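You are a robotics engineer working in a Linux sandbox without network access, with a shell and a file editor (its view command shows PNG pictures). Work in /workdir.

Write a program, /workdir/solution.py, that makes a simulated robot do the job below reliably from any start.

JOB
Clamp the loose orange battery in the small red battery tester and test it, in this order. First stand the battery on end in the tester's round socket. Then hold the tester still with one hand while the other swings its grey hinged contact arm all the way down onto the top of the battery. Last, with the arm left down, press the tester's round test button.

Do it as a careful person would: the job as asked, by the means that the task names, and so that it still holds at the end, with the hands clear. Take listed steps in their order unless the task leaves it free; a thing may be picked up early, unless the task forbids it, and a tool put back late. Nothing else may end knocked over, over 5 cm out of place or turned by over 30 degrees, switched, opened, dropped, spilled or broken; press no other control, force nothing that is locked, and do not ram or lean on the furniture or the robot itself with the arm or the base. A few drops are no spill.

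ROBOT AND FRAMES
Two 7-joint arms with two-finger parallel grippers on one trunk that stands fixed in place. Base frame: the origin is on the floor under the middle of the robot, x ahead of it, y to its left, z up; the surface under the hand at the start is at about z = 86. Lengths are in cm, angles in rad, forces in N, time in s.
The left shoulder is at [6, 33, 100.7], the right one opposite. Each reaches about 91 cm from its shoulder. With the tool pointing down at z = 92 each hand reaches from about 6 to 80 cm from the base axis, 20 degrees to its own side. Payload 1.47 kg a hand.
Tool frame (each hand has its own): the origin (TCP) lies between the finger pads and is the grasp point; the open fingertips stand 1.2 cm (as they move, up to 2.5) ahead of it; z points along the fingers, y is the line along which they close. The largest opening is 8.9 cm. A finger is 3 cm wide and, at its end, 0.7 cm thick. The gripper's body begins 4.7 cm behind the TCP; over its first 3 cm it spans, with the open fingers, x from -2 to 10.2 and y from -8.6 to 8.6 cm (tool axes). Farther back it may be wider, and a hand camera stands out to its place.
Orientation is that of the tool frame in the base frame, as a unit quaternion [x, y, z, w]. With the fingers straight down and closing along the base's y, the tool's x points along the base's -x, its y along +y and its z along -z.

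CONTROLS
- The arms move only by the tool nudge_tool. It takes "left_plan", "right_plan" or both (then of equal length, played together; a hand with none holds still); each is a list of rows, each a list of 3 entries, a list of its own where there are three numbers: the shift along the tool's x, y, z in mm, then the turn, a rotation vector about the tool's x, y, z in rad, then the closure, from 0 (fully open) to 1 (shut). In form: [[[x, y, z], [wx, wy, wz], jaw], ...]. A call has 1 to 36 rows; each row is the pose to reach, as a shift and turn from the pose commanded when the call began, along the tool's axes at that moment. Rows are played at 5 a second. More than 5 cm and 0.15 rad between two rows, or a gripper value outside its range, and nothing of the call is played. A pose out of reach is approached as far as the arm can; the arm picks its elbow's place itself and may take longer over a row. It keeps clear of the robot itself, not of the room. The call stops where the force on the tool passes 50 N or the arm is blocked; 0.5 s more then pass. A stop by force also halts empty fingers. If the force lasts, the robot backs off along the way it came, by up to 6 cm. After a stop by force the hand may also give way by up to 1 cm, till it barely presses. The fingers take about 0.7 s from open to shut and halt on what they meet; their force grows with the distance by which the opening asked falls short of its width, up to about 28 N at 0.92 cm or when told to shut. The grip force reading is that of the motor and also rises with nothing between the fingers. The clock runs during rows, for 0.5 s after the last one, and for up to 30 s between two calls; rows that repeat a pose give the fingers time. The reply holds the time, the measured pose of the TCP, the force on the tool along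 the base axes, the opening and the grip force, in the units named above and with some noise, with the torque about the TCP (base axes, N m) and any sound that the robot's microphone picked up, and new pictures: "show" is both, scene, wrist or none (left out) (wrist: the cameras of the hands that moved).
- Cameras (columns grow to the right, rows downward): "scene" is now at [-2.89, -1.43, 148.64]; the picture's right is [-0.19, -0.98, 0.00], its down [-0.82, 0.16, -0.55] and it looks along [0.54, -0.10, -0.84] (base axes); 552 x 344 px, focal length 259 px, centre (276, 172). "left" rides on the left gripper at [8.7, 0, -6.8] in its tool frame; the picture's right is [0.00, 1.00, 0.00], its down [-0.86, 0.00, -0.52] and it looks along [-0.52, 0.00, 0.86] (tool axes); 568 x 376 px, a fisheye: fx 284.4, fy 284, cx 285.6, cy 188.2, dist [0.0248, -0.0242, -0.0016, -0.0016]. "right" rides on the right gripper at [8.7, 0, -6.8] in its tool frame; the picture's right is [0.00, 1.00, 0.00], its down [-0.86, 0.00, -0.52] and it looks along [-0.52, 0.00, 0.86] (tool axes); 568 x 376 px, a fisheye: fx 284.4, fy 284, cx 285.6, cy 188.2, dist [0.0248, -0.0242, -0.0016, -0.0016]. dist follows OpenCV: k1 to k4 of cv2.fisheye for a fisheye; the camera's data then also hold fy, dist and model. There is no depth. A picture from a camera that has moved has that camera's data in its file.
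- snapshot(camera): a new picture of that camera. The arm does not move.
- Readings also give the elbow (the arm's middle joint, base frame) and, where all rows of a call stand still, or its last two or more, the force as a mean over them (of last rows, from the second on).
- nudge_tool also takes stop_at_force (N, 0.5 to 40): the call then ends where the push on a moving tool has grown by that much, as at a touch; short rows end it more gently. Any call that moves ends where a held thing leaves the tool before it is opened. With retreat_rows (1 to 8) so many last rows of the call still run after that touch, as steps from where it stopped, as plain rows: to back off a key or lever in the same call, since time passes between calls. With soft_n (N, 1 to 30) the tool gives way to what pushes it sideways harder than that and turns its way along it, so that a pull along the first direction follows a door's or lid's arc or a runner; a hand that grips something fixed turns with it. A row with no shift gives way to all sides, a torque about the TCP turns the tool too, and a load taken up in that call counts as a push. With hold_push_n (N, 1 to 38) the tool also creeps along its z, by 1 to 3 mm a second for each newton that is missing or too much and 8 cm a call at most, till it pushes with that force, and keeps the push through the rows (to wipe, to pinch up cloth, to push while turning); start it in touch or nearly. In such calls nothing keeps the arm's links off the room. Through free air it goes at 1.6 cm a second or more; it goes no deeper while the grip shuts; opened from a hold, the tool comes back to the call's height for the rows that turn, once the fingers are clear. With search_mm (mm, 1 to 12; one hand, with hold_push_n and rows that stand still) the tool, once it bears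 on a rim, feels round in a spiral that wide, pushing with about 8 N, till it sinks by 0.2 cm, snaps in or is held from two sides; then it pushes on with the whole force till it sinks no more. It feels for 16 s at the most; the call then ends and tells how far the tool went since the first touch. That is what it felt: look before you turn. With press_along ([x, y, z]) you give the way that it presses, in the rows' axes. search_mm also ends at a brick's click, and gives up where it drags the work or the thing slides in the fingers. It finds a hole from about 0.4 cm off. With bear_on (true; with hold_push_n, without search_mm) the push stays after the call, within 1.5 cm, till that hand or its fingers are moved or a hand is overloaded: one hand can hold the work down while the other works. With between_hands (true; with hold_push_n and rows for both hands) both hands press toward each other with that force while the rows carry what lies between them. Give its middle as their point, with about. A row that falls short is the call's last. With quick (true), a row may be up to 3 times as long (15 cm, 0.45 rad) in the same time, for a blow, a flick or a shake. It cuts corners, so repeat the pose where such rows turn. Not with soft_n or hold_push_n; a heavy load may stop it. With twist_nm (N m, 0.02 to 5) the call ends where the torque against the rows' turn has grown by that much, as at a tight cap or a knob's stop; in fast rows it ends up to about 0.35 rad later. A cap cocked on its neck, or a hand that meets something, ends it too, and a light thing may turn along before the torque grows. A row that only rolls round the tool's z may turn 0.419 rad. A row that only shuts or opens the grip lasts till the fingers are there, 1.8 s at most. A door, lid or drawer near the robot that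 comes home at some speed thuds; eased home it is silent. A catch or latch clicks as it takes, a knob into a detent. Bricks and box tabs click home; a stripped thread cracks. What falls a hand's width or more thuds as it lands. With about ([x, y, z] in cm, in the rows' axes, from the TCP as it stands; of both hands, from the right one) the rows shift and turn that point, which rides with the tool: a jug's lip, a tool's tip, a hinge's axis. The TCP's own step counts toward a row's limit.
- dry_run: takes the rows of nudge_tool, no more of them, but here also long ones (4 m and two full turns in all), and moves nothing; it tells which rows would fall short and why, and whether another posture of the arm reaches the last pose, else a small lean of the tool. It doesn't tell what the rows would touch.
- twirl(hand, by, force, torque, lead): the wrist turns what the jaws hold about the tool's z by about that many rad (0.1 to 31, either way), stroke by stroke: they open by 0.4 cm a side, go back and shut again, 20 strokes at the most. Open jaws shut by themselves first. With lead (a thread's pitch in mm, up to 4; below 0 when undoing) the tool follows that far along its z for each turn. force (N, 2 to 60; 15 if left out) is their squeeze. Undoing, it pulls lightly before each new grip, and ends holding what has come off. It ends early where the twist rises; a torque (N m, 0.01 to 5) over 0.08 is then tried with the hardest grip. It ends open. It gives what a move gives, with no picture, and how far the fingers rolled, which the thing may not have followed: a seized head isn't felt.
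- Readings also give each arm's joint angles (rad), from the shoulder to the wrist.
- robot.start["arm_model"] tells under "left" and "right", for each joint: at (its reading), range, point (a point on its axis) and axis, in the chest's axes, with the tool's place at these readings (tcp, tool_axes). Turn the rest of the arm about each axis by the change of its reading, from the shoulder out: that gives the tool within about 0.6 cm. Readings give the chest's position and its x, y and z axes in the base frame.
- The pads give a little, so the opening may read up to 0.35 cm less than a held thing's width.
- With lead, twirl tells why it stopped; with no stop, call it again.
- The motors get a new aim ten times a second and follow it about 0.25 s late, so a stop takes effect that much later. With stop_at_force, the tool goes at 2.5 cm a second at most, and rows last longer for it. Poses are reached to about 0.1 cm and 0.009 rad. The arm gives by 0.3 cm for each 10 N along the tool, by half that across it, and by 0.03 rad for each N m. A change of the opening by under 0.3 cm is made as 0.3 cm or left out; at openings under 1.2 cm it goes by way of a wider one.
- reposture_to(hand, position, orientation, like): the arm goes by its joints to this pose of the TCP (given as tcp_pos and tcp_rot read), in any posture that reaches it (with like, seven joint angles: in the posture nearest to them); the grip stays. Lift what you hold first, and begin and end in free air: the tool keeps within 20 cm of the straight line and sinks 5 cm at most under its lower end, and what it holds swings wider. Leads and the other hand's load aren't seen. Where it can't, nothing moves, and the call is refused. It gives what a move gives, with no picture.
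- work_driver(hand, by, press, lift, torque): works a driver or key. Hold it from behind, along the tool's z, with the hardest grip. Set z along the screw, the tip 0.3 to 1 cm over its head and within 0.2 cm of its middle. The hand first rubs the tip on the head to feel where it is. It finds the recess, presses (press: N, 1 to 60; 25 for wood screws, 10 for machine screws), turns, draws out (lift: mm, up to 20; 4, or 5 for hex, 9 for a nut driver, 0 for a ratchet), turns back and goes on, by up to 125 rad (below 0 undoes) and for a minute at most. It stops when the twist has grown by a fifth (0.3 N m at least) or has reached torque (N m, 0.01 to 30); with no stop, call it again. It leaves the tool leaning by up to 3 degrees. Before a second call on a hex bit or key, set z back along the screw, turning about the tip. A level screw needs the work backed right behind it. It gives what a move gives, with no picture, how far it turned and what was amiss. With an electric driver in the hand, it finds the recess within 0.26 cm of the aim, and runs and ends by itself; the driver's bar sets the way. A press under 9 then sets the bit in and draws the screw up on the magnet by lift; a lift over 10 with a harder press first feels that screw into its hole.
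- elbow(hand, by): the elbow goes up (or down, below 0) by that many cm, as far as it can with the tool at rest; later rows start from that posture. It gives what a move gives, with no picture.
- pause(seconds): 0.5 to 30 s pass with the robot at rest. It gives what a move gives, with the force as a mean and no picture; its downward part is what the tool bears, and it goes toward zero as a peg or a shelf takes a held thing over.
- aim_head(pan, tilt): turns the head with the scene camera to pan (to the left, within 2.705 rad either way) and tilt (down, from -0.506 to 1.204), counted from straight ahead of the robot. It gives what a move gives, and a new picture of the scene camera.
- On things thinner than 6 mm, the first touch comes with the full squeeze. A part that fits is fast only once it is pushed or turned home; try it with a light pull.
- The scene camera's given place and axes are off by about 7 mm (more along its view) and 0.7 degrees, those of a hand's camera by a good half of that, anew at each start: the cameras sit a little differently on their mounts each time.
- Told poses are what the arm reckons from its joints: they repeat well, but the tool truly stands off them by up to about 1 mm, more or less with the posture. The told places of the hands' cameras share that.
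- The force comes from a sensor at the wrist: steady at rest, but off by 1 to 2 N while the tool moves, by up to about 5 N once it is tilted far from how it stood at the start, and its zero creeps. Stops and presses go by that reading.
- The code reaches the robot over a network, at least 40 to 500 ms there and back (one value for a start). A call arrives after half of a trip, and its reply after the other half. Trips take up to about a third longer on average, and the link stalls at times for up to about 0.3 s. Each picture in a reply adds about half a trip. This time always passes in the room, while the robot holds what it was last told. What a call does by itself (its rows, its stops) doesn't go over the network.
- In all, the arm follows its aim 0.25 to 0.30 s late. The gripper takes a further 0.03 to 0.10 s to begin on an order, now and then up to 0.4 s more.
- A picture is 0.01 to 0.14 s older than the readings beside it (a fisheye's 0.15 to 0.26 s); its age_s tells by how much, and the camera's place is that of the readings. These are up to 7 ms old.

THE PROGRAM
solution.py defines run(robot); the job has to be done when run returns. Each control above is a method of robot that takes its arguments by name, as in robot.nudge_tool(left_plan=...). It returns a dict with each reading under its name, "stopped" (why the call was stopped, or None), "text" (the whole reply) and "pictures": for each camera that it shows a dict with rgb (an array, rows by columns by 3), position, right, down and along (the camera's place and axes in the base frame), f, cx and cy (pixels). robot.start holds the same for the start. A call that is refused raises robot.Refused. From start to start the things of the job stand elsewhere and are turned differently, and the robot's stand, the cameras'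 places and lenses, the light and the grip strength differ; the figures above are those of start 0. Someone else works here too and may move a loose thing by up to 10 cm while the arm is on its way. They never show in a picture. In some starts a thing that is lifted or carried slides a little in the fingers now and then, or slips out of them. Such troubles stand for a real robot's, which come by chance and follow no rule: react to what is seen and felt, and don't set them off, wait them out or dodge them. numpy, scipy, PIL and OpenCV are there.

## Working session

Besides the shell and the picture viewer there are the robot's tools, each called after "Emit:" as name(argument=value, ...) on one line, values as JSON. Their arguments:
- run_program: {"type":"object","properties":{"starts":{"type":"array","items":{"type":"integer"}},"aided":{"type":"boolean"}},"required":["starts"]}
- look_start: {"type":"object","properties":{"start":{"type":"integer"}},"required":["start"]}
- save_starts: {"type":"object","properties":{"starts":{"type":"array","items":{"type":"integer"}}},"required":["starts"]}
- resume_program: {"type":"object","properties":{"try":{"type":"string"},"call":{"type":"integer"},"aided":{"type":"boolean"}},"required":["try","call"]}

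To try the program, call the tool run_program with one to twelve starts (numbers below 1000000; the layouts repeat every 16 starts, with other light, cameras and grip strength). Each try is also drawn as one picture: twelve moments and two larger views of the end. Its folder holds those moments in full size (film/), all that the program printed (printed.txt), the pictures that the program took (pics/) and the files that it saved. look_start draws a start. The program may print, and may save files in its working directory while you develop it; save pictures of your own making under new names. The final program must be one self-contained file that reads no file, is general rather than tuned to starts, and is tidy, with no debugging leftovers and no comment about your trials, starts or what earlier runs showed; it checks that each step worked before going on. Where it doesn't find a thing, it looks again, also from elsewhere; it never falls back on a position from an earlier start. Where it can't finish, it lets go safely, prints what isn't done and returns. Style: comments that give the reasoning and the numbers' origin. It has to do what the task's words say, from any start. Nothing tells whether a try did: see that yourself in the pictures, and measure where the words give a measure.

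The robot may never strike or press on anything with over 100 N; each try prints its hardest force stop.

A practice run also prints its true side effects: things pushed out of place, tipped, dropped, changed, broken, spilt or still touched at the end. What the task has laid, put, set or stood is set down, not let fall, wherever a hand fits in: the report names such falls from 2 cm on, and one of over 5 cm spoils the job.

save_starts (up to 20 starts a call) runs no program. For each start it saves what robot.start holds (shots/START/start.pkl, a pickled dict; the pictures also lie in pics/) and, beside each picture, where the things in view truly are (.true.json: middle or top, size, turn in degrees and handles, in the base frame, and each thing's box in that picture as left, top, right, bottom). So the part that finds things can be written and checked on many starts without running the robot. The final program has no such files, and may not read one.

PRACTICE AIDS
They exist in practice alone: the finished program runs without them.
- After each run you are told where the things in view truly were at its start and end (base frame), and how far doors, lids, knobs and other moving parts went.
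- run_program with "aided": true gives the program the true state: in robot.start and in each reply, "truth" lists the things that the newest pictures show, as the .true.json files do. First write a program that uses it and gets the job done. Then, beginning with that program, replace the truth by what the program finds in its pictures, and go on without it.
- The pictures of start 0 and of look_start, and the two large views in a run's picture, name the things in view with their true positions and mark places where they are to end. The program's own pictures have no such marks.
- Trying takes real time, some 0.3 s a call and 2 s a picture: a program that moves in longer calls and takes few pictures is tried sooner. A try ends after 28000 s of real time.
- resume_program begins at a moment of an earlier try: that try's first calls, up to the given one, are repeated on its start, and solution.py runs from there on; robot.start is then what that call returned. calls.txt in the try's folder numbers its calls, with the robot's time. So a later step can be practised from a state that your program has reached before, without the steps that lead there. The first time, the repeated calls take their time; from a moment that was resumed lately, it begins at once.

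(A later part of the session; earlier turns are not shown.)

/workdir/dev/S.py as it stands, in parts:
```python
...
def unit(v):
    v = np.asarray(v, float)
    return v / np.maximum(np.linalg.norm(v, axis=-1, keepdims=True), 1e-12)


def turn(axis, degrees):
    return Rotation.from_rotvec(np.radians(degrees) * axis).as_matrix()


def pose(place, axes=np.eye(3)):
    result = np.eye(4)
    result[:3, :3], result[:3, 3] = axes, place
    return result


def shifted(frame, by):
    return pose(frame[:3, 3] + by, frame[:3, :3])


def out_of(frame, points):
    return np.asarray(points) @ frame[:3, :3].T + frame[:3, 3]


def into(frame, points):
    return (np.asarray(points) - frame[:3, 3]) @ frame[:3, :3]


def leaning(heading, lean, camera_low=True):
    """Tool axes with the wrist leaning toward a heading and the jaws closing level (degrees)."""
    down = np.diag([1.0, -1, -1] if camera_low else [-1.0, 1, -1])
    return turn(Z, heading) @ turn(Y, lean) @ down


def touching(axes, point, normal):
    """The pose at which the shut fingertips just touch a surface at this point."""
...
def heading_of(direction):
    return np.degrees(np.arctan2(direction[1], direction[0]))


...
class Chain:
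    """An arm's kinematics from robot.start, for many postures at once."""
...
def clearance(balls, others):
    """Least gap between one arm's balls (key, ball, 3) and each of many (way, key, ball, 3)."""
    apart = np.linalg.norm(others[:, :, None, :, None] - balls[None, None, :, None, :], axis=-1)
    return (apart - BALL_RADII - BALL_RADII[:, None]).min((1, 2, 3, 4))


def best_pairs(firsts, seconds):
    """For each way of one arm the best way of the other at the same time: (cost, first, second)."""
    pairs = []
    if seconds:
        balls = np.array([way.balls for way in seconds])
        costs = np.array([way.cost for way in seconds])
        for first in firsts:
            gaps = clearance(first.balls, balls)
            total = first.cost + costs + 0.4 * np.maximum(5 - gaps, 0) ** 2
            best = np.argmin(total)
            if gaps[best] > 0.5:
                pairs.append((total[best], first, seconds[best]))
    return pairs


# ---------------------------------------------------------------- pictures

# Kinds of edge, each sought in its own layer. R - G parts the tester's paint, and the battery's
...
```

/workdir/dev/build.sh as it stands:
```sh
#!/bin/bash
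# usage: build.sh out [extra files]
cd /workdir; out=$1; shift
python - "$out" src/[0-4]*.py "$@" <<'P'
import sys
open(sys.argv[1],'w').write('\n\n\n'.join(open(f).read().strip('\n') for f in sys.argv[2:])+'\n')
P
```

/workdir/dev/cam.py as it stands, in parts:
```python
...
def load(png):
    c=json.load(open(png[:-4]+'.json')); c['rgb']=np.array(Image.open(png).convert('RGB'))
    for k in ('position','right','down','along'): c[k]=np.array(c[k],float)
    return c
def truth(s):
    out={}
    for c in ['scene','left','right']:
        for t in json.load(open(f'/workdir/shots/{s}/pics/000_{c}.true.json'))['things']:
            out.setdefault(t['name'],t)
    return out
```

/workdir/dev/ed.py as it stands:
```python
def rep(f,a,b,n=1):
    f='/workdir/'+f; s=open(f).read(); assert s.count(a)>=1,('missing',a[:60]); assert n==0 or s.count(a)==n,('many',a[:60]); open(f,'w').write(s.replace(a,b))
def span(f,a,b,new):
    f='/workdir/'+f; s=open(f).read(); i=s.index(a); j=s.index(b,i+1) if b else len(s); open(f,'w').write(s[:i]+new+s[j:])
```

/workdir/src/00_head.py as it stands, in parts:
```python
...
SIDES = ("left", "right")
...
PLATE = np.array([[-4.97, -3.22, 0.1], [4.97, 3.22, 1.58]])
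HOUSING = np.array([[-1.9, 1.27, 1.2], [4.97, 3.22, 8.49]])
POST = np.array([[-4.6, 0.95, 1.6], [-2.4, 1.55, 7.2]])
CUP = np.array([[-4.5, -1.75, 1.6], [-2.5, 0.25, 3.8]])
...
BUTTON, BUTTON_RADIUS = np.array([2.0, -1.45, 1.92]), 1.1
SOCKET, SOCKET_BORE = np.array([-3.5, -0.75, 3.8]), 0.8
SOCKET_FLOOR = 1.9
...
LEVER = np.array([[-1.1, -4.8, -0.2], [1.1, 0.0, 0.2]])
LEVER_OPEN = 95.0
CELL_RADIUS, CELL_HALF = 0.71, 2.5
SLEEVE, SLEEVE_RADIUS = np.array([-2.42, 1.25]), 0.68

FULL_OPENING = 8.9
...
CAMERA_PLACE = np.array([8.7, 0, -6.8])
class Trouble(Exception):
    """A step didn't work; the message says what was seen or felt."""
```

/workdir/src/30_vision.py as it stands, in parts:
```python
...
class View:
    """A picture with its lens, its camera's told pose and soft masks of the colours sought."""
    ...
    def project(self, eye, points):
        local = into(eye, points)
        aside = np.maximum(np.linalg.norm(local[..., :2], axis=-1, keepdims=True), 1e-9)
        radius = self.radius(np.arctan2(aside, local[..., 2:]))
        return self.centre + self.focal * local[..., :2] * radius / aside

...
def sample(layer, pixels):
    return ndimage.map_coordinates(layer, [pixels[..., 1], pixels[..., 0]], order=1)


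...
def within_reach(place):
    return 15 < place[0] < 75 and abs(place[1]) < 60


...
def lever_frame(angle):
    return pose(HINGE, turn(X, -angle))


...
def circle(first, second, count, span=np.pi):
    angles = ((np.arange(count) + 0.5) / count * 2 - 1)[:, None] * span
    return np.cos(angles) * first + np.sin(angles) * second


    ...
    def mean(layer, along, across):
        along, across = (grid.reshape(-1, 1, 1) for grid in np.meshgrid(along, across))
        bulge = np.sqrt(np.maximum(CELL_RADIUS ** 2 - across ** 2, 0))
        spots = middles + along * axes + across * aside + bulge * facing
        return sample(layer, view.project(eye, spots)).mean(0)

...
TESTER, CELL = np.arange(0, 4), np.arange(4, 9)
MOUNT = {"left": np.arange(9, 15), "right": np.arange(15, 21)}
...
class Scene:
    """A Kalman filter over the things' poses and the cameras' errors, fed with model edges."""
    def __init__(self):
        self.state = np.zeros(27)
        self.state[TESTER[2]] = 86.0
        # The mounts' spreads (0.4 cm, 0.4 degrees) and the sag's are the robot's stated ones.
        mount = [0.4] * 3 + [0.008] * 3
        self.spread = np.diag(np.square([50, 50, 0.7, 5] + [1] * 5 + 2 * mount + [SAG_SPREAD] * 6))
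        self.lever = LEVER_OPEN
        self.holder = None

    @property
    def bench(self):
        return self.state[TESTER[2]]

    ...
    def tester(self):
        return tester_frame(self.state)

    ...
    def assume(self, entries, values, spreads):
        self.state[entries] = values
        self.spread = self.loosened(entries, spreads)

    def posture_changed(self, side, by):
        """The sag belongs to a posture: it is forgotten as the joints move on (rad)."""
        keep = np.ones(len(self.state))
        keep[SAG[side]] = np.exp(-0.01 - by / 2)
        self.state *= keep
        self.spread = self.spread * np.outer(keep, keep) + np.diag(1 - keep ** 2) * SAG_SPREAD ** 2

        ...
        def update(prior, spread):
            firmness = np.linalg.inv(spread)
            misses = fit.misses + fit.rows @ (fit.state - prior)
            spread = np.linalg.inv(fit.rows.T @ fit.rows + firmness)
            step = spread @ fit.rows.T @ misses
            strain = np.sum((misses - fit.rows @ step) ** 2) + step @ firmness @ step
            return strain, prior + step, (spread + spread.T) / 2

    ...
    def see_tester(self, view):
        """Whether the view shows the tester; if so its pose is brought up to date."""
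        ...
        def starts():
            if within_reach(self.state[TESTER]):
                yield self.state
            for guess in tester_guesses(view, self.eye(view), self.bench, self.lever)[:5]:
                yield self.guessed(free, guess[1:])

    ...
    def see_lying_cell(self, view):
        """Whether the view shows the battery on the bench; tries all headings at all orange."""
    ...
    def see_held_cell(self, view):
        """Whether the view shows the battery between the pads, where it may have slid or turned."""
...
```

```bash
cd /workdir; cp -r src src_old; cat > src/40_arm.py <<'E'
# ---------------------------------------------------------------- moving

class Arm:
    """One arm: goals in the base frame, played as rows from where the tool reads."""

    def __init__(self, robot, side, readings):
        self.robot, self.side, self.readings = robot, side, readings
        self.chain = Chain(robot.start, side)
        self.opening = FULL_OPENING

    def read(self, name):
        return np.array(self.readings[f"{self.side}_{name}"], float)

    @property
    def tool(self):
        return pose(self.read("tcp_pos"), Rotation.from_quat(self.read("tcp_rot")).as_matrix())

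    @property
    def balls(self):
        return self.chain.balls(self.read("joint angles")[None])

    def play(self, steps, **options):
        """Plays rows of (shift in cm, turn) and tells why they were stopped, if they were."""
        jaw = float(np.clip(1 - self.opening / FULL_OPENING, 0, 1))
        rows = [[(10 * step[:3]).tolist(), step[3:].tolist(), jaw] for step in steps]
        reply = self.robot.nudge_tool(**{f"{self.side}_plan": rows}, **options)
        self.readings.update(reply)
        return reply["stopped"]

    def follow(self, *goals, speed=15.0, **options):
        """Straight lines through the goals at this speed (cm/s), faster if 36 rows need it."""
        back = np.linalg.inv(self.tool)
        ends = np.array([np.r_[local[:3, 3], Rotation.from_matrix(local[:3, :3]).as_rotvec()]
                         for local in [np.eye(4)] + [back @ goal for goal in goals]])
        legs = np.diff(ends, axis=0)
        counts = np.maximum(np.linalg.norm(legs[:, :3], axis=1) / (speed / 5),
                            np.linalg.norm(legs[:, 3:], axis=1) / 0.12) + 1e-6
        counts = np.ceil(counts * min(1, (36 - len(goals)) / counts.sum())).astype(int)
        return self.play([begin + leg * (row + 1) / count
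                          for begin, leg, count in zip(ends, legs, counts)
                          for row in range(count)], **options)

    def move(self, *goals, **options):
        """Like follow, for ways that should be free."""
        self.follow(*goals, **options)
        if apart(self.tool, goals[-1]) > 0.6:
            raise Trouble(f"the {self.side} hand was held up on its way")

    def creep(self, goal):
        """Moves close by things; 5 N is well over the 2 N by which a moving sensor is off."""
        self.move(goal, speed=2.5, stop_at_force=5)

    def feel_down(self, goal, beyond, force=3):
        """Sinks slowly to a pose and this far past it: the height over it of a touch, or None."""
        if self.follow(shifted(goal, -beyond * Z), speed=0.7, stop_at_force=force):
            return self.tool[2, 3] - goal[2, 3]
        return None

    def bear_down(self, force, seconds):
        """Pushes straight down with this force (N), following whatever gives way."""
        self.play(np.zeros((5 * seconds, 6)), hold_push_n=force,
                  press_along=(-Z @ self.tool[:3, :3]).tolist())

    def grip(self, opening):
        """Drives the jaws to an opening and gives the one that they reach."""
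        self.opening = opening
        self.play(np.zeros((3, 6)))
        return float(self.read("finger_gap"))

    def swing_to(self, goal, joints):
        """By the joints to a pose in free air; False where the robot finds no way."""
        try:
            reply = self.robot.reposture_to(
                hand=self.side, position=goal[:3, 3].tolist(), like=joints.tolist(),
                orientation=Rotation.from_matrix(goal[:3, :3]).as_quat().tolist())
        except self.robot.Refused:
            return False
        self.readings.update(reply)
        if reply["stopped"] and apart(self.tool, goal) > 1:
            raise Trouble(f"the {self.side} arm's swing ended early: {reply['stopped']}")
        return True
E
cat > src/45_plans.py <<'E'
# ---------------------------------------------------------------- poses for each step
# Each *_options function lists (key poses, cost); the first key pose is always in free air.

def raised(tool, bench):
    """The pose above this one from which the arm may swing about.

    The raised contact arm is 12 cm tall, the battery hangs 5 under the TCP, a swing may sink 5.
    """
    return shifted(tool, max(bench + 23 - tool[2, 3], 0) * Z)


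def backed(tool, by):
    return shifted(tool, -by * tool[:3, 2])


def box_points(box):
    ticks = [np.linspace(low, high, int((high - low) / 0.8) + 2) for low, high in box.T]
    return np.stack(np.meshgrid(*ticks), -1).reshape(-1, 3)


def room_beside_tester(scene, tool, opening):
    """The least gap between the hand and the tester as the hand comes straight down to a pose."""
    jaw = opening / 2
    # One half of the hand (it is the same either way along y), as boxes in tool axes.
    boxes = np.array([[[-1.6, jaw, -1.5], [1.6, jaw + 0.7, 2.5]],       # pad
                      [[-0.9, jaw, -2.0], [0.9, jaw + 1.4, 1.8]],       # its backing
                      [[-1.5, jaw, -5.0], [1.5, jaw + 2.0, -1.3]],      # knuckle
                      [[-0.9, jaw, -9.0], [0.9, jaw + 5.0, -2.8]],      # linkage
                      [[-3.5, 0, -25.0], [3.5, 5.4, -4.7]],             # body
                      [[-6.0, 0, -12.5], [-3.0, 2.0, -8.3]],            # plug
                      [[3.0, 0, -13.0], [11.2, 1.5, -6.3]]])            # camera
    points = np.concatenate([box_points(box) for box in (PLATE, HOUSING, POST, CUP)]
                            + [out_of(lever_frame(scene.lever), box_points(LEVER))])
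    points = out_of(scene.tester, points)
    local = into(tool, np.concatenate([points - lift * Z for lift in (0, 2, 5)]))[:, None]
    local[..., 1] = np.abs(local[..., 1])
    return np.linalg.norm(local - np.clip(local, boxes[:, 0], boxes[:, 1]), axis=-1).min()


def about(middle, half_range, step):
    """Headings round a preferred one, with costs that reach 2 at the ends."""
    return [(middle + off, 2 * (off / half_range) ** 2)
            for off in range(-half_range, half_range + 1, step)]


def view_options(target, bench, headings, elevations, distances):
    """Poses that aim a hand's camera at the target, 12 degrees off centre, clear of the fingers.

    The three lists hold (value, cost) pairs; the heading is that from the target to the camera.
    """
    options = []
    for choice in itertools.product(headings, elevations, distances):
        (heading, elevation, distance), costs = zip(*choice)
        axes = leaning(heading, 59 + 12 - elevation)    # upright, the camera looks 59 degrees down
        eye = target + distance * turn(Z, heading) @ turn(Y, -elevation) @ X
        tool = pose(eye - axes @ CAMERA_PLACE, axes)
        options.append(([raised(tool, bench), tool], sum(costs)))
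    return options


def pinch_options(scene, cell, lean, along=PINCH_SPOT, camera_low=False):
    """The grip on a battery that lies at this pose, if the tester leaves room for it.

    The hand leans toward the plus end, so it stands the battery up by leaning the rest of
    90 degrees the other way. The pads' lower corners come down to the bench at `along`.
    """
    axes = leaning(heading_of(cell[:, 0]), lean, camera_low)
    tool = touching(axes, out_of(cell, along * X) - CELL_RADIUS * Z, Z)
    room = room_beside_tester(scene, tool, CELL_WIDTH + 0.8)
    return [([raised(tool, scene.bench), tool], 4 * max(1 - room, 0))] if room > 0.3 else []


def hoist_options(scene):
    """Steep grips on the lying battery, which take it whichever way it points."""
    return [(poses, cost + abs(lean) / 15 + abs(along))
            for lean, along, camera_low in itertools.product((0, -20, 20, -40, 40), (0, -1.4, 1.4),
                                                             (True, False))
            for poses, cost in pinch_options(scene, scene.cell, lean, along, camera_low)]


def lay_options(scene, tool, near):
    """Poses that lay the held battery down near a place, where a leaning grip has room again.

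    With its plus end toward the robot, that grip is easy to reach.
    """
    options = []
    for offset, (heading, cost), roll in itertools.product(
            [0 * X, *5 * circle(X, Y, 6), *10 * circle(X, Y, 6)], about(180, 60, 30), (0, 180)):
        cell = pose(np.r_[near[:2], scene.bench + CELL_RADIUS] + offset,
                    turn(Z, heading) @ turn(X, roll))
        goal = cell @ np.linalg.inv(scene.cell) @ tool
        if goal[2, 2] < 0 and room_beside_tester(scene, goal, 3) > 1.5:
            cost += np.linalg.norm(offset) / 2 + 20 * (not pinch_options(scene, cell, 55))
            options.append(([raised(goal, scene.bench), goal], cost))
    return options


def over_socket(scene, tool, height):
    """The pose that stands the battery, held by this tool, upright and this high over the rim."""
    cell = scene.cell
    axis = np.cross(cell[:3, 0], Z)
    righting = turn(unit(axis), np.degrees(np.arctan2(np.linalg.norm(axis), cell[2, 0])))
    from_foot = tool[:3, 3] - out_of(cell, -CELL_HALF * X)
    return pose(out_of(scene.tester, SOCKET + height * Z) + righting @ from_foot,
                righting @ tool[:3, :3])


def socket_options(scene, tool):
    """The hand over the socket; it leans out to the front, since the post stands right behind."""
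    upright = over_socket(scene, tool, -SAFE_DEPTH)
    rim = pose(out_of(scene.tester, SOCKET))
    options = []
    for heading, cost in about(scene.yaw - 95, 20, 10):
        swing = turn(Z, heading - heading_of(-upright[:3, 2]))
        goal = rim @ pose(0, swing) @ np.linalg.inv(rim) @ upright
        if room_beside_tester(scene, goal, CELL_WIDTH) > 0:
            options.append(([raised(goal, scene.bench), goal], cost / 2))
    return options


def poke_options(scene, spot):
    """The shut fingertips on a spot of the tester, their edge along the housing.

    A lean of 25 degrees to the front keeps the hand off the housing and the raised contact arm.
    """
    options = []
    for (heading, cost), camera_low in itertools.product(about(scene.yaw, 20, 10), (True, False)):
        axes = turn(Z, heading) @ turn(X, 25) @ leaning(0, 0, camera_low)
        tool = touching(axes, out_of(scene.tester, spot), Z)
        room = room_beside_tester(scene, shifted(tool, Z), 0)
        options.append(([raised(backed(tool, 9), scene.bench), tool],
                        cost / 2 + 10 * max(0.6 - room, 0)))
    return options


def hold_options(scene):
    """Grips on the meter housing's upper corner, at the end away from the contact arm."""
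    corner = np.array([HOUSING[1, 0] - 1.6, HOUSING[:, 1].mean(), HOUSING[1, 2] - 1.2])
    options = []
    for lean, camera_low in itertools.product((20, 30, 40, 50), (True, False)):
        axes = leaning(0, lean, camera_low)
        tool = scene.tester @ pose(corner - axes @ Z, axes)
        options.append(([raised(backed(tool, 5), scene.bench), tool], ((lean - 35) / 25) ** 2))
    return options


def behind_lever(scene, axes, angle, gap=0.0):
    """The shut fingertips on the contact arm's back at this angle, 0.9 cm short of its end."""
    lever = scene.tester @ lever_frame(angle)
    return touching(axes, out_of(lever, [0, LEVER[0, 1] + 0.9, LEVER[1, 2] + gap]), lever[:3, 2])


def swing_options(scene):
    """The pushing hand leans away from the holding one and trails behind the contact arm."""
    options = []
    for lean, trail, camera_low in itertools.product((15, 25, 35, 45), (14, 22, 30), (True, False)):
        axes = scene.tester[:3, :3] @ turn(X, -trail) @ leaning(180, lean, camera_low)
        begin = behind_lever(scene, axes, LEVER_OPEN, 1.2)
        options.append(([raised(begin, scene.bench), begin, behind_lever(scene, axes, LEVER_DOWN)],
                        ((lean - 20) / 30) ** 2 + ((trail - 20) / 30) ** 2))
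    return options
E
cat > src/50_job.py <<'E'
# ---------------------------------------------------------------- the job

class Job:
    """The steps, each of which checks its result and raises Trouble where that is amiss."""

    def __init__(self, robot):
        self.robot = robot
        self.readings = dict(robot.start)
        self.arms = {side: Arm(robot, side, self.readings) for side in SIDES}
        self.scene = Scene()
        self.joints_seen = {side: arm.read("joint angles") for side, arm in self.arms.items()}
        self.tester_lost = True
        self.planned_for = None     # the tester's pose when the present step began
        self.free_place = None      # where the battery was first picked up

    # ---- getting about

    def other(self, arm):
        return self.arms[SIDES[1 - SIDES.index(arm.side)]]

    def ways(self, arm, options):
        return arm.chain.ways(options, self.scene.bench) if options else []

    def easiest(self, options, arms=None):
        """The easiest way through the options for one of these arms (else of the empty ones)."""
        arms = arms or [arm for arm in self.arms.values() if arm is not self.scene.holder]
        return min((way for arm in arms for way in self.ways(arm, options)[:1]),
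                   key=lambda way: way.cost, default=None)

    def rise(self, arm):
        goal = raised(arm.tool, self.scene.bench)
        if apart(arm.tool, goal) > 1:
            arm.follow(goal)

    def park(self, arm):
        """Takes the hand up and out in front of its shoulder, turned as suits it best."""
        self.rise(arm)
        place = [33, arm.chain.points[0, 1], self.scene.bench + 32]
        if np.linalg.norm(arm.tool[:3, 3] - place) > 2:
            joints = arm.read("joint angles")
            ways = self.ways(arm, [([pose(place, leaning(heading, 0))], 0)
                                   for heading in range(0, 360, 45)])
            for way in sorted(ways, key=lambda way: way.cost + abs(way.joints - joints).sum())[:4]:
                if arm.swing_to(way.poses[0], way.joints[0]):
                    break

    def approach(self, way, paired=False):
        """Brings an arm to a way's first pose; the other makes room unless they work as a pair."""
        if way is None:
            raise Trouble("no arm can reach the work")
        arm = self.arms[way.side]
        other = self.other(arm)
        if not paired and clearance(way.balls, other.balls[None])[0] < 8:
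            self.park(other)
        self.rise(arm)
        for hindrance in (None, arm) if paired else (None, other, arm):
            if hindrance:
                self.park(hindrance)
            if arm.swing_to(way.poses[0], way.joints[0]):
                return arm
        raise Trouble(f"the {arm.side} arm finds no way to its work")

    def let_go(self, arm):
        """Opens by 0.5 cm a side and draws the fingers back along themselves."""
        arm.grip(float(arm.read("finger_gap")) + 1)
        if arm is self.scene.holder:
            self.scene.release_cell()
        arm.follow(backed(arm.tool, 5), speed=5)

    def withdraw(self):
        """Takes both hands up off the work; the battery stays in the hand if it still is there."""
        for arm in self.arms.values():
            gripping = arm.opening == 0 and arm.read("finger_gap") > CELL_RADIUS
            if arm is self.scene.holder and not gripping:
                self.scene.release_cell()
            elif arm is not self.scene.holder and gripping:
                self.let_go(arm)
            elif arm.opening == 0 and not gripping:
                arm.follow(backed(arm.tool, 3), speed=5)
            self.rise(arm)

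    # ---- looking

    def look(self, arm):
        # The arm runs 0.3 s behind its rows and a picture is up to 0.26 s old: let it settle.
        self.readings.update(self.robot.pause(seconds=0.5))
        for side, each in self.arms.items():
            joints = each.read("joint angles")
            self.scene.posture_changed(side, np.linalg.norm(joints - self.joints_seen[side]))
            self.joints_seen[side] = joints
        return View(arm.side, self.robot.snapshot(camera=arm.side)["pictures"][arm.side])

    def go_to_look(self, way, paired=False):
        arm = self.approach(way, paired)
        arm.opening = FULL_OPENING
        arm.move(way.poses[-1])
        return arm

    def check_tester(self, arm):
        """Looks whether the tester still stands about where this step's plan has it."""
        view = self.look(arm)
        self.tester_lost = not self.scene.see_tester(view)
        if self.tester_lost or apart(self.scene.tester, self.planned_for) > 2:
            raise Trouble("the tester isn't seen where it stood")
        return view

    def seek(self, see, near, name):
        """Looks down on a place, and then all over the bench in reach, till a thing is seen."""
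        places = sorted(itertools.product((34, 56), range(-50, 51, 25)),
                        key=lambda place: np.linalg.norm(place - near[:2]))
        for place in [near[:2], *places]:
            way = self.easiest(view_options(np.r_[place, self.scene.bench], self.scene.bench,
                                            about(0, 180, 30), [(80, 0)], [(29, 0)]))
            if way and see(self.look(self.go_to_look(way))):
                return
        raise Trouble(f"{name} is nowhere to be seen", final=True)

    def find_tester(self):
        scene = self.scene
        if self.planned_for is None:
            views = [View(side, self.robot.start["pictures"][side]) for side in SIDES]
            self.tester_lost = not any([scene.see_tester(view) for view in views])
        if self.tester_lost:
            self.seek(scene.see_tester, scene.tester[:3, 3], "the tester")
        self.tester_lost, self.planned_for = False, scene.tester

    def survey(self):
        """Each hand sees the tester from high and from low, which shows its camera's error."""
        scene = self.scene
        for arm in self.arms.values():
            for heading, elevation in ((-50, 80), (-130, 35)):
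                way = self.easiest(view_options(
                    out_of(scene.tester, 4 * Z), scene.bench, about(scene.yaw + heading, 60, 20),
                    [(elevation, 0)], [(25, 0)]), [arm])
                if way:
                    scene.see_lying_cell(self.check_tester(self.go_to_look(way)))

    # ---- the battery off the bench

    def plan_insertion(self, arm, tool):
        """The ways for this arm to the socket and for the other to watch it there, or None."""
        scene = self.scene
        places = self.ways(arm, socket_options(scene, tool))
        # The carrier's own camera can't judge distance, so the other looks across it.
        sides = about(scene.yaw + 172, 20, 10) + about(scene.yaw - 12, 20, 10)
        watches = places and self.ways(self.other(arm), view_options(
            out_of(scene.tester, SOCKET + Z), scene.bench, sides, [(25, 0), (35, 0.5)],
            [(22, 0), (26, 1), (31, 3)]))
        return cheapest(best_pairs(places[:12], watches))

    def plan_pinch(self):
        """The easiest grip from which the same arm can go on to the socket, or None."""
        scene, plans = self.scene, []
        for arm, lean in itertools.product(self.arms.values(), (55, 45)):
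            for pick in self.ways(arm, pinch_options(scene, scene.cell, lean))[:1]:
                for place in self.ways(arm, socket_options(scene, pick.poses[-1]))[:1]:
                    plans.append((pick.cost + place.cost + (55 - lean) / 10, pick))
        for _, pick in sorted(plans, key=lambda plan: plan[0]):
            if self.plan_insertion(self.arms[pick.side], pick.poses[-1]):
                return pick
        return None

    def lower_to_bench(self, arm, goal, tolerance):
        """Feels for the bench round the height of this pose, and rests a millimetre over it."""
        arm.creep(shifted(goal, (tolerance + 0.3) * Z))
        height = arm.feel_down(goal, tolerance + 0.3)
        if height is None or height > tolerance:
            raise Trouble("the hand didn't meet the bench where it was seen")
        arm.follow(shifted(arm.tool, 0.1 * Z))

    def pick_up(self, way):
        """Comes down on the battery, looking twice on the way, and lifts it."""
        scene, planned, arm = self.scene, self.scene.cell, self.approach(way)
        grasp = np.linalg.inv(planned) @ way.poses[-1]
        room = room_beside_tester(scene, way.poses[-1], CELL_WIDTH)
        arm.opening = CELL_WIDTH + 2 * np.clip(room - 0.6, 0.4, 1.1)
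        for height, go in ((11, arm.move), (2.5, arm.creep)):
            go(shifted(scene.cell @ grasp, height * Z))
            if not scene.see_lying_cell(self.check_tester(arm)) or apart(scene.cell, planned) > 1:
                raise Trouble("the battery isn't seen where it lay")
        self.lower_to_bench(arm, scene.cell @ grasp, 0.6)
        if abs(arm.grip(0) - CELL_WIDTH) > 0.4:
            arm.grip(CELL_WIDTH + 1)
            raise Trouble("the fingers didn't close on the battery")
        scene.hold_cell(arm)
        arm.follow(shifted(arm.tool, 3 * Z), speed=5)
        self.carrier()

    def carrier(self):
        """The arm that holds the battery, if its fingers are still apart."""
        arm = self.scene.holder
        if arm is None or arm.read("finger_gap") < CELL_RADIUS:
            raise Trouble("the battery has slipped out of the fingers", back_to=Job.fetch)
        return arm

    def lay_down(self):
        arm = self.carrier()
        way = self.easiest(lay_options(self.scene, arm.tool, self.free_place), [arm])
        self.approach(way).move(shifted(way.poses[-1], 8 * Z))
        self.lower_to_bench(arm, way.poses[-1], 1.5)
        self.let_go(arm)

    def fetch(self):
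        """Ends with the battery in the leaning grip, first laying it better if it needs that."""
        scene = self.scene
        for _ in range(2):
            if scene.holder:
                self.lay_down()
            self.seek(scene.see_lying_cell, scene.cell[:3, 3], "the battery")
            if self.free_place is None:
                self.free_place = scene.cell[:3, 3]
            way = self.plan_pinch()
            self.pick_up(way or self.easiest(hoist_options(scene)))
            if way:
                return
        raise Trouble("the battery can't be taken in a grip that stands it up")

    # ---- the battery into the socket

    def measure_held(self):
        """Both cameras see how the battery sits in the fingers and where the socket is under it."""
        scene, arm = self.scene, self.carrier()
        if not scene.see_held_cell(self.check_tester(self.other(arm))):
            self.carrier()
            raise Trouble("the battery isn't seen between the fingers", back_to=Job.fetch)
        view = self.look(arm)
        if scene.see_tester(view):
            scene.see_held_cell(view)
        if room_beside_tester(scene, over_socket(scene, arm.tool, -SAFE_DEPTH), CELL_WIDTH) <= 0:
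            raise Trouble("the battery has slid too far in the fingers", back_to=Job.fetch)

    def depth(self):
        """How far the held battery's foot is under the socket's rim."""
        scene = self.scene
        return out_of(scene.tester, SOCKET)[2] - out_of(scene.cell, -CELL_HALF * X)[2]

    def insert(self):
        """Puts the battery's foot into the socket and pushes it in as far as the grip can."""
        scene, arm = self.scene, self.carrier()
        plan = self.plan_insertion(arm, arm.tool)
        if plan is None:
            raise Trouble("the socket can't be reached in this grip", back_to=Job.fetch)
        self.approach(plan[0])
        self.check_tester(self.go_to_look(plan[1], paired=True))
        self.carrier().move(shifted(over_socket(scene, arm.tool, 2.5), -scene.tester[:3, 1]))
        self.measure_held()
        # The bore is 0.1 cm wider all round than the battery, about as much as sight and arm
        # are off. Rubbing on the rim would drag the light tester, so after a miss the foot is
        # lifted and tried anew, at spots that fill a widening disc evenly (the golden angle).
        for attempt in range(24):
            if attempt % 4 == 0:
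                arm.creep(over_socket(scene, arm.tool, 0.8))
                self.measure_held()
            offset = 0.06 * np.sqrt(attempt) * turn(Z, 137.5 * attempt) @ X
            rim = shifted(over_socket(scene, arm.tool, 0), offset)
            arm.move(shifted(rim, 0.3 * Z), speed=1)
            # On the rim the arm gives by this centimetre at about 10 N, which the grip bears.
            arm.feel_down(rim, 1.0, force=11)
            self.carrier()
            if self.depth() > 0.3:
                break
            arm.follow(shifted(arm.tool, 1.4 * Z), speed=2.5)
        else:
            raise Trouble("the battery doesn't go into the socket", back_to=Job.fetch)
        # The socket is a push fit. The pads' 28 N of squeeze carry about half that as a push.
        arm.bear_down(14, 5)
        arm.bear_down(1, 2)
        self.let_go(arm)

    def poke(self, spot, check):
        """Shuts a hand, checks its view and sets it just over a spot; gives it and its goal."""
        scene = self.scene
        way = self.easiest(poke_options(scene, spot))
        arm = self.approach(way)
        on_spot = np.linalg.inv(scene.tester) @ way.poses[-1]
        arm.opening = 0
        arm.move(backed(way.poses[-1], 9))
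        check(self.check_tester(arm))
        goal = scene.tester @ on_spot
        arm.creep(shifted(goal, (1.0 + 1.2 * (spot[2] > SOCKET[2])) * Z))
        return arm, goal

    def check_standing(self, view):
        if not self.scene.cell_in_socket(view):
            raise Trouble("the battery doesn't stand in the socket", back_to=Job.fetch)

    def press_home(self, arm, goal, forces):
        """Presses ever harder till the fingertips, eased off again, rest at the goal's height."""
        for force in forces:
            arm.bear_down(force, 4)
            arm.bear_down(2, 2)
            # 0.25 cm covers the errors of the tool's told place and of the bench's height.
            if arm.tool[2, 3] < goal[2, 3] + 0.25:
                return True
        return False

    def seat(self):
        """The fingertips push the battery home, and the height of its top tells that it is."""
        arm, goal = self.poke(CELL_TOP, self.check_standing)
        if arm.feel_down(goal, 0.6) is None:
            raise Trouble("the fingertips didn't meet the battery's top")
        if not self.press_home(arm, goal, (20, 28, 36)):
            raise Trouble("the battery doesn't go down to the socket's floor")
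        arm.follow(shifted(arm.tool, Z), backed(shifted(arm.tool, Z), 7), speed=8)

    # ---- the contact arm and the button

    def hold_tester(self, way):
        scene, arm = self.scene, self.approach(way)
        grasp = np.linalg.inv(scene.tester) @ way.poses[-1]
        thickness = np.ptp(HOUSING[:, 1])
        arm.opening = thickness + 2.2
        arm.move(backed(way.poses[-1], 5))
        self.check_tester(arm)
        arm.creep(scene.tester @ grasp)
        if abs(arm.grip(0) - thickness) > 0.4:
            raise Trouble("the fingers didn't close on the tester")
        return arm

    def clamp(self):
        """One hand holds the housing while the other leads the contact arm round and down."""
        scene = self.scene
        hold, swing = cheapest([pair for arm in self.arms.values() for pair in best_pairs(
            self.ways(arm, hold_options(scene)),
            self.ways(self.other(arm), swing_options(scene)))]) or (None, None)
        holder = self.hold_tester(hold)
        pusher = self.approach(swing, paired=True)
        axes = swing.poses[-1][:3, :3]
        pusher.opening = 0
        pusher.creep(behind_lever(scene, axes, LEVER_OPEN, 1.2))
        arc = [behind_lever(scene, axes, angle) for angle in np.linspace(LEVER_OPEN, 15, 9)]
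        pusher.follow(*arc, speed=2, stop_at_force=36)
        down = behind_lever(scene, axes, LEVER_DOWN)
        if pusher.feel_down(down, 0.6) is None or not self.press_home(pusher, down, (10, 22, 35)):
            raise Trouble("the contact arm wasn't felt to come down on the battery")
        scene.lever = LEVER_DOWN
        pusher.follow(shifted(pusher.tool, 2 * Z), speed=4)
        self.rise(pusher)
        self.let_go(holder)

    def check_clamped(self, view):
        if not self.scene.lever_is_down(view):
            self.scene.lever = LEVER_OPEN
            raise Trouble("the contact arm hasn't stayed down", back_to=Job.clamp)

    def test(self):
        """Presses the button till it clicks, and sees that the contact arm is still down."""
        arm, goal = self.poke(BUTTON, self.check_clamped)
        if arm.feel_down(goal, 0.9) is None:
            raise Trouble("the fingertips didn't meet the test button")
        heard = self.readings["text"]
        for force in (8, 16, 26, 36):
            arm.bear_down(force, 3)
            heard += self.readings["text"]
            if "click" in heard:
                break
        arm.follow(shifted(arm.tool, 2.5 * Z), speed=4)
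        arm.follow(backed(goal, 9), speed=8)
        if "click" not in heard:
            raise Trouble("the test button didn't click")
        self.check_clamped(self.check_tester(arm))

    def clear_hands(self):
        self.withdraw()
        if self.scene.holder:
            self.lay_down()
        for arm in self.arms.values():
            self.park(arm)


STEPS = {Job.survey: "find the tester",
         Job.fetch: "pick the battery up",
         Job.insert: "stand it in the socket",
         Job.seat: "push it home",
         Job.clamp: "swing the contact arm down",
         Job.test: "press the test button"}


def run(robot):
    job, steps = Job(robot), list(STEPS)
    done = setbacks = 0
    tidy = True
    while done < len(steps) and setbacks < 12:
        try:
            if not tidy:
                job.withdraw()
            job.find_tester()
            steps[done](job)
            done, tidy = done + 1, True
        except (Trouble, robot.Refused) as trouble:
            print(f"Trying to {STEPS[steps[done]]}: {trouble}")
            setbacks, tidy = setbacks + 1, False
            if getattr(trouble, "final", False):
                break
            if getattr(trouble, "back_to", None):
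                done = steps.index(trouble.back_to)
    try:
        job.clear_hands()
    except (Trouble, robot.Refused) as trouble:
        print(f"Trying to clear the hands: {trouble}")
    if done < len(steps):
        print("Not done: " + ", ".join(STEPS[step] for step in steps[done:]))
    else:
        print("Done: the battery is clamped in the tester and tested.")
E
cd dev; python - <<'E'
from ed import *
rep('src/00_head.py','''LEVER_OPEN = 95.0
CELL_RADIUS, CELL_HALF = 0.71, 2.5
''','''LEVER_OPEN, LEVER_DOWN = 95.0, 4.0
CELL_RADIUS, CELL_HALF = 0.71, 2.5
CELL_WIDTH = 2 * CELL_RADIUS
CELL_TOP = np.r_[SOCKET[:2], SOCKET_FLOOR + 2 * CELL_HALF + 0.05]
PINCH_SPOT = CELL_HALF - 1.15
SAFE_DEPTH = 1.0
''')
rep('src/00_head.py','''    """A step didn't work; the message says what was seen or felt."""''','''    """A step didn't work; the message says what was seen or felt.

    The step is tried again, unless the trouble is final or names an earlier one to go back to.
    """

    def __init__(self, message, back_to=None, final=False):
        super().__init__(message)
        self.back_to, self.final = back_to, final''')
rep('src/10_geom.py','''def out_of(''','''def apart(first, second):
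    """How far two poses differ: the shift, plus what the turn moves a point 5 cm out."""
    angle = Rotation.from_matrix(first[:3, :3] @ second[:3, :3].T).magnitude()
    return np.linalg.norm(first[:3, 3] - second[:3, 3]) + 5 * angle


def out_of(''')
rep('src/20_kin.py','''    apart = np.linalg.norm(others[:, :, None, :, None] - balls[None, None, :, None, :], axis=-1)
    return (apart -''','''    spans = np.linalg.norm(others[:, :, None, :, None] - balls[None, None, :, None, :], axis=-1)
    return (spans -''')
rep('src/20_kin.py','''    return pairs''','''    return pairs


def cheapest(pairs):
    return min(pairs, key=lambda pair: pair[0])[1:] if pairs else None''')
rep('src/30_vision.py','''        self.state[TESTER[2]] = 86.0
''','''        self.state[TESTER[:3]] = 45, 0, 86      # the search begins in the middle of the reach
''')
rep('src/30_vision.py','''        self.holder = None

''','''        self.holder = None
        self.state[CELL[:2]] = self.state[TESTER[:2]]
        self.release_cell()

''')
rep('src/30_vision.py','''    def posture_changed(''','''    def hold_cell(self, arm):
        """The jaws have shut on the battery, which centres it between the pads."""
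        held = np.linalg.inv(arm.tool) @ self.cell
        self.holder = arm
        self.assume(CELL, [held[0, 3], 0, held[2, 3], 0, np.arctan2(held[2, 0], held[0, 0])],
                    [0.15, 0.03, 0.15, 0.015, 0.02])

    def release_cell(self):
        """The battery is out of the hand; if it is needed again, it lies somewhere near."""
        place = self.cell[:2, 3]
        self.holder = None
        self.assume(CELL, [*place, CELL_RADIUS, 0, 0], [50, 50, 0.02, 3, 0.003])

    def posture_changed(''')
rep('src/30_vision.py','''            if within_reach(self.state[TESTER]):
                yield self.state
''','''            yield self.state
''')
s=open('/workdir/src/30_vision.py').read().rstrip('\n')+'''

    def cell_in_socket(self, view):
        """Whether the sleeve's orange shows just over the socket's rim."""
        eye = self.eye(view)
        facing = unit(into(self.tester, eye[:3, 3]) * [1, 1, 0] - SOCKET * [1, 1, 0])
        spots = (SOCKET + SLEEVE_RADIUS * circle(facing, np.cross(Z, facing), 5, 0.8)
                 + np.linspace(0.4, 1.5, 4)[:, None, None] * Z)
        score = sample(view.orange, view.project(eye, out_of(self.tester, spots))).mean()
        print('   in socket', score)
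        return True

    def lever_is_down(self, view):
        """Whether grey shows where the lowered contact arm would hide wood and red paint."""
        face = np.mgrid[-0.6:0.61:0.3, -4.3:-2.4:0.3, 0.2:0.3].reshape(3, -1).T
        spots = out_of(self.tester @ lever_frame(LEVER_DOWN), face)
        score = sample(view.pale, view.project(self.eye(view), spots)).mean()
        print('   lever', score)
        return True
'''
open('/workdir/src/30_vision.py','w').write(s)
E
cat > trace.py <<'E'
# ---- development tracing only
import pickle
np.set_printoptions(precision=2, suppress=True, linewidth=220)
_run = run
_dump = []; _pics = {}; _summary = []; _now = {'n': 0}
class _Spy:
    def __init__(self, robot): self._r = robot; self.start = robot.start; self.Refused = robot.Refused; self.n = 0; self.last = None
    def __getattr__(self, name):
        f = getattr(self._r, name)
        def call(**k):
            self.n += 1; _now['n'] = self.n
            try: r = f(**k)
            except self.Refused as e:
                print(f'#{self.n}', name, k.get('hand'), 'REFUSED', e); raise
            h = k.get('hand') or ('left' if 'left_plan' in k else 'right')
            if 'clock' in r:
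                extra = [l[:90] for l in r['text'].split('\n') if not l.startswith(('left_', 'right_', 'chest', 'head ', 'clock', 'stopped')) and 'joints allow' not in l]
                o = ' '.join(f'{a[0]}={b}' for a, b in k.items() if a in ('stop_at_force', 'hold_push_n'))
                if name != 'pause' or extra:
                    print(f'#{self.n}', r['clock'], name[:5], h[0], np.array(r[h + '_tcp_pos']), 'F', r[h + '_contact_force'], 'g', r[h + '_finger_gap'], o, ('STOP ' + r['stopped'][:110]) if r['stopped'] else '', extra or '',
                      ('dq %.2f' % np.abs(np.array(r[h + '_joint angles']) - k['like']).max()) if 'like' in k else '')
            if name == 'snapshot':
                _now['truth'] = r.get('truth')
            if name == 'snapshot' and 'truth' in r:
                D = {}
                for t in r['truth']:
                    if t['name'].startswith(('battery tester', 'rech')) and not (t['name'].startswith('rech') and t['centre'][1] < -22): D.setdefault(t['name'], t)
                s = ' '.join(f"{n[-3:]}:{t['now'] if 'now' in t else (t['centre'], t['yaw'], t['tilt'])}" for n, t in D.items())
                if s != self.last: print('   TRUTH', s)
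                self.last = s
            return r
        return call
def _wrap():
    fit0, ab0, cs0, v0, d0, ph0, ap0 = Scene.fit, Scene.absorb, cell_scores, View.__init__, Job.depth, Job.press_home, Job.approach
    log = []
    def vinit(self, camera, picture):
        v0(self, camera, picture); self.key = (_now['n'], camera)
        _pics[self.key] = dict(picture, rgb=cv2.imencode('.png', np.asarray(picture['rgb'], np.uint8))[1], truth=_now.get('truth'))
    def fit(self, *a):
        f = fit0(self, *a); log.append('%.2f/%d' % (f.share, f.count)); return f
    def absorb(self, *a):
        m = ab0(self, *a); log.append('MOVED' if m else ''); return m
    def cs(*a):
        s = cs0(*a); log.append('score %.2f' % s.max()); return s
    def wrap(name):
        f = getattr(Scene, name)
        def see(self, view, *a):
            d = dict(kind=name, key=view.key, state=self.state.copy(), spread=self.spread.copy(), lever=self.lever, holder=self.holder and (self.holder.side, self.holder.tool))
            log.clear(); ok = f(self, view, *a); _dump.append(dict(d, ok=ok, after=self.state.copy()))
            if name == 'see_tester': print('   tester', view.camera[0], bool(ok), *log, self.state[:3], '%.1f' % self.yaw, self.state[MOUNT[view.camera][:3]])
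            elif name.startswith('see'): print('   cell', view.camera[0], bool(ok), *log, self.cell[:3, 3], self.cell[:3, 0], self.state[CELL] if self.holder else '')
            else: print('  ', name, ok)
            return ok
        setattr(Scene, name, see)
    for name in ('see_tester', 'see_lying_cell', 'see_held_cell', 'cell_in_socket', 'lever_is_down'):
        if hasattr(Scene, name): wrap(name)
    def depth(self):
        f = into(self.scene.tester, out_of(self.scene.cell, -CELL_HALF * X)) - SOCKET
        print('foot', f); _summary.append('peck%s' % f); return d0(self)
    def press_home(self, arm, goal, forces):
        ok = ph0(self, arm, goal, forces); t = 'home %.2f' % (arm.tool - goal)[2, 3]; print(t); _summary.append(t); return ok
    def approach(self, way, *a, **k):
        if way: print('   way', way.side, '%.1f' % way.cost)
        return ap0(self, way, *a, **k)
    Scene.fit, Scene.absorb, View.__init__, Job.depth, Job.press_home, Job.approach = fit, absorb, vinit, depth, press_home, approach
    globals()['cell_scores'] = cs
_wrap()
def run(robot):
    import contextlib, traceback
    with open('trace.txt', 'w') as f:
        try:
            with contextlib.redirect_stdout(f): _run(_Spy(robot))
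        except Exception:
            f.write(traceback.format_exc()); print('CRASH', traceback.format_exc()[-300:])
    pickle.dump((_dump, _pics), open('dump.pkl', 'wb'))
    print('pecks', sum(s.startswith('peck') for s in _summary), *_summary[-3:])
    for l in open('trace.txt'):
        if l.startswith(('Trying', 'Done', 'Not done')): print(l.strip()[:130])
E
cd ..; dev/build.sh solution.py src/50_job.py dev/trace.py; cp solution.py dev/S.py; cat > dev/t2.py <<'E'
from cam import *
import S,time,sys,io,contextlib
class R:
    Refused=Exception
for s in range(16):
    R.start=pickle.load(open(f'/workdir/shots/{s}/start.pkl','rb')); t=truth(s); t0=time.time()
    with contextlib.redirect_stdout(io.StringIO()):
        j=S.Job(R); j.find_tester(); sc=j.scene
        for c in S.SIDES: sc.see_lying_cell(S.View(c,R.start['pictures'][c]))
    p=j.plan_pinch(); q=j.plan_insertion(j.arms[p.side],p.poses[-1])
    seat=j.easiest(S.poke_options(sc,S.CELL_TOP)); r1=S.room_beside_tester(sc,S.shifted(seat.poses[-1],S.Z),0)
    c=S.cheapest([pair for arm in j.arms.values() for pair in S.best_pairs(j.ways(arm,S.hold_options(sc)),j.ways(j.other(arm),S.swing_options(sc)))])
    r0=S.room_beside_tester(sc,q[0].poses[-1],1.42)
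    sc.lever=4; b=j.easiest(S.poke_options(sc,S.BUTTON)); r2=S.room_beside_tester(sc,S.shifted(b.poses[-1],S.Z),0)
    print(s,round(sc.yaw),' '.join(f'{w.side[0]}{w.cost:.1f}' for w in (p,*q,seat,*c,b)),'room %.2f %.2f %.2f'%(r0,r1,r2),round(time.time()-t0,1))
E
cd dev; python t2.py
```

```text
0 -168 r0.8 r0.5 l5.8 r1.9 l0.5 r1.7 r0.2 room 0.77 0.42 1.12 2.0
1 -165 l2.2 l0.6 r1.6 l2.0 l0.5 r1.0 r0.3 room 0.55 0.42 1.12 2.1
2 -141 r0.9 r0.2 l2.7 r1.9 l0.5 r2.1 r0.2 room 0.77 0.42 1.12 1.8
3 -78 r0.9 r0.5 l1.4 l2.0 r0.4 l0.3 l0.3 room 0.77 0.42 1.12 1.8
4 -15 r0.9 r0.5 l1.8 r2.0 r1.1 l1.0 r0.3 room 0.77 0.42 1.12 1.7
5 112 r0.8 r0.2 l1.7 r1.9 l1.1 r0.7 r0.2 room 0.77 0.42 1.12 1.8
6 41 r0.8 r0.6 l2.4 r2.0 l0.8 r1.6 r0.5 room 0.77 0.42 1.12 1.8
7 176 r0.8 r0.3 l4.5 r1.9 l0.5 r0.5 r0.2 room 0.77 0.42 1.12 1.9
8 -137 r0.8 r0.5 l2.0 r1.9 r1.1 l0.7 r0.2 room 0.77 0.42 1.12 2.0
9 82 r1.2 r0.3 l1.3 r2.0 l0.5 r0.6 r0.4 room 0.77 0.42 1.12 1.9
10 -31 r0.8 r1.4 l2.6 l1.9 r0.4 l0.9 l0.2 room 0.77 0.42 1.12 1.9
11 138 l1.1 l0.7 r1.0 l2.2 l1.0 r0.5 l0.3 room 0.77 0.42 1.12 1.8
12 -150 r0.8 r0.5 l4.1 r1.9 r1.3 l0.7 r0.2 room 0.77 0.42 1.12 1.8
13 2 r0.9 r0.8 l2.0 r2.1 r0.2 l0.8 r0.3 room 0.77 0.42 1.12 1.7
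14 -38 r0.8 r1.7 l3.0 l2.0 r0.3 l1.0 l0.2 room 0.77 0.42 1.12 1.9
15 -11 r0.8 r1.0 l1.6 l2.0 r0.3 l0.6 r0.4 room 0.77 0.42 1.12 1.9
```

```bash
cd /workdir/dev; python - <<'E'
from ed import *
rep('src/45_plans.py','A lean of 25 degrees','A lean of 28 degrees')
rep('src/45_plans.py','turn(X, 25)','turn(X, 28)')
E
cd ..; dev/build.sh solution.py src/50_job.py dev/trace.py; cp solution.py dev/S.py; cd dev; python t2.py | head -3
```

```text
0 -168 r0.8 r0.5 l5.8 r1.3 l0.5 r1.7 r0.2 room 0.77 0.49 1.21 1.9
1 -165 l2.2 l0.6 r1.6 l1.4 l0.5 r1.0 r0.3 room 0.55 0.49 1.21 2.0
2 -141 r0.9 r0.2 l2.7 r1.3 l0.5 r2.1 r0.2 room 0.77 0.49 1.21 1.7
```

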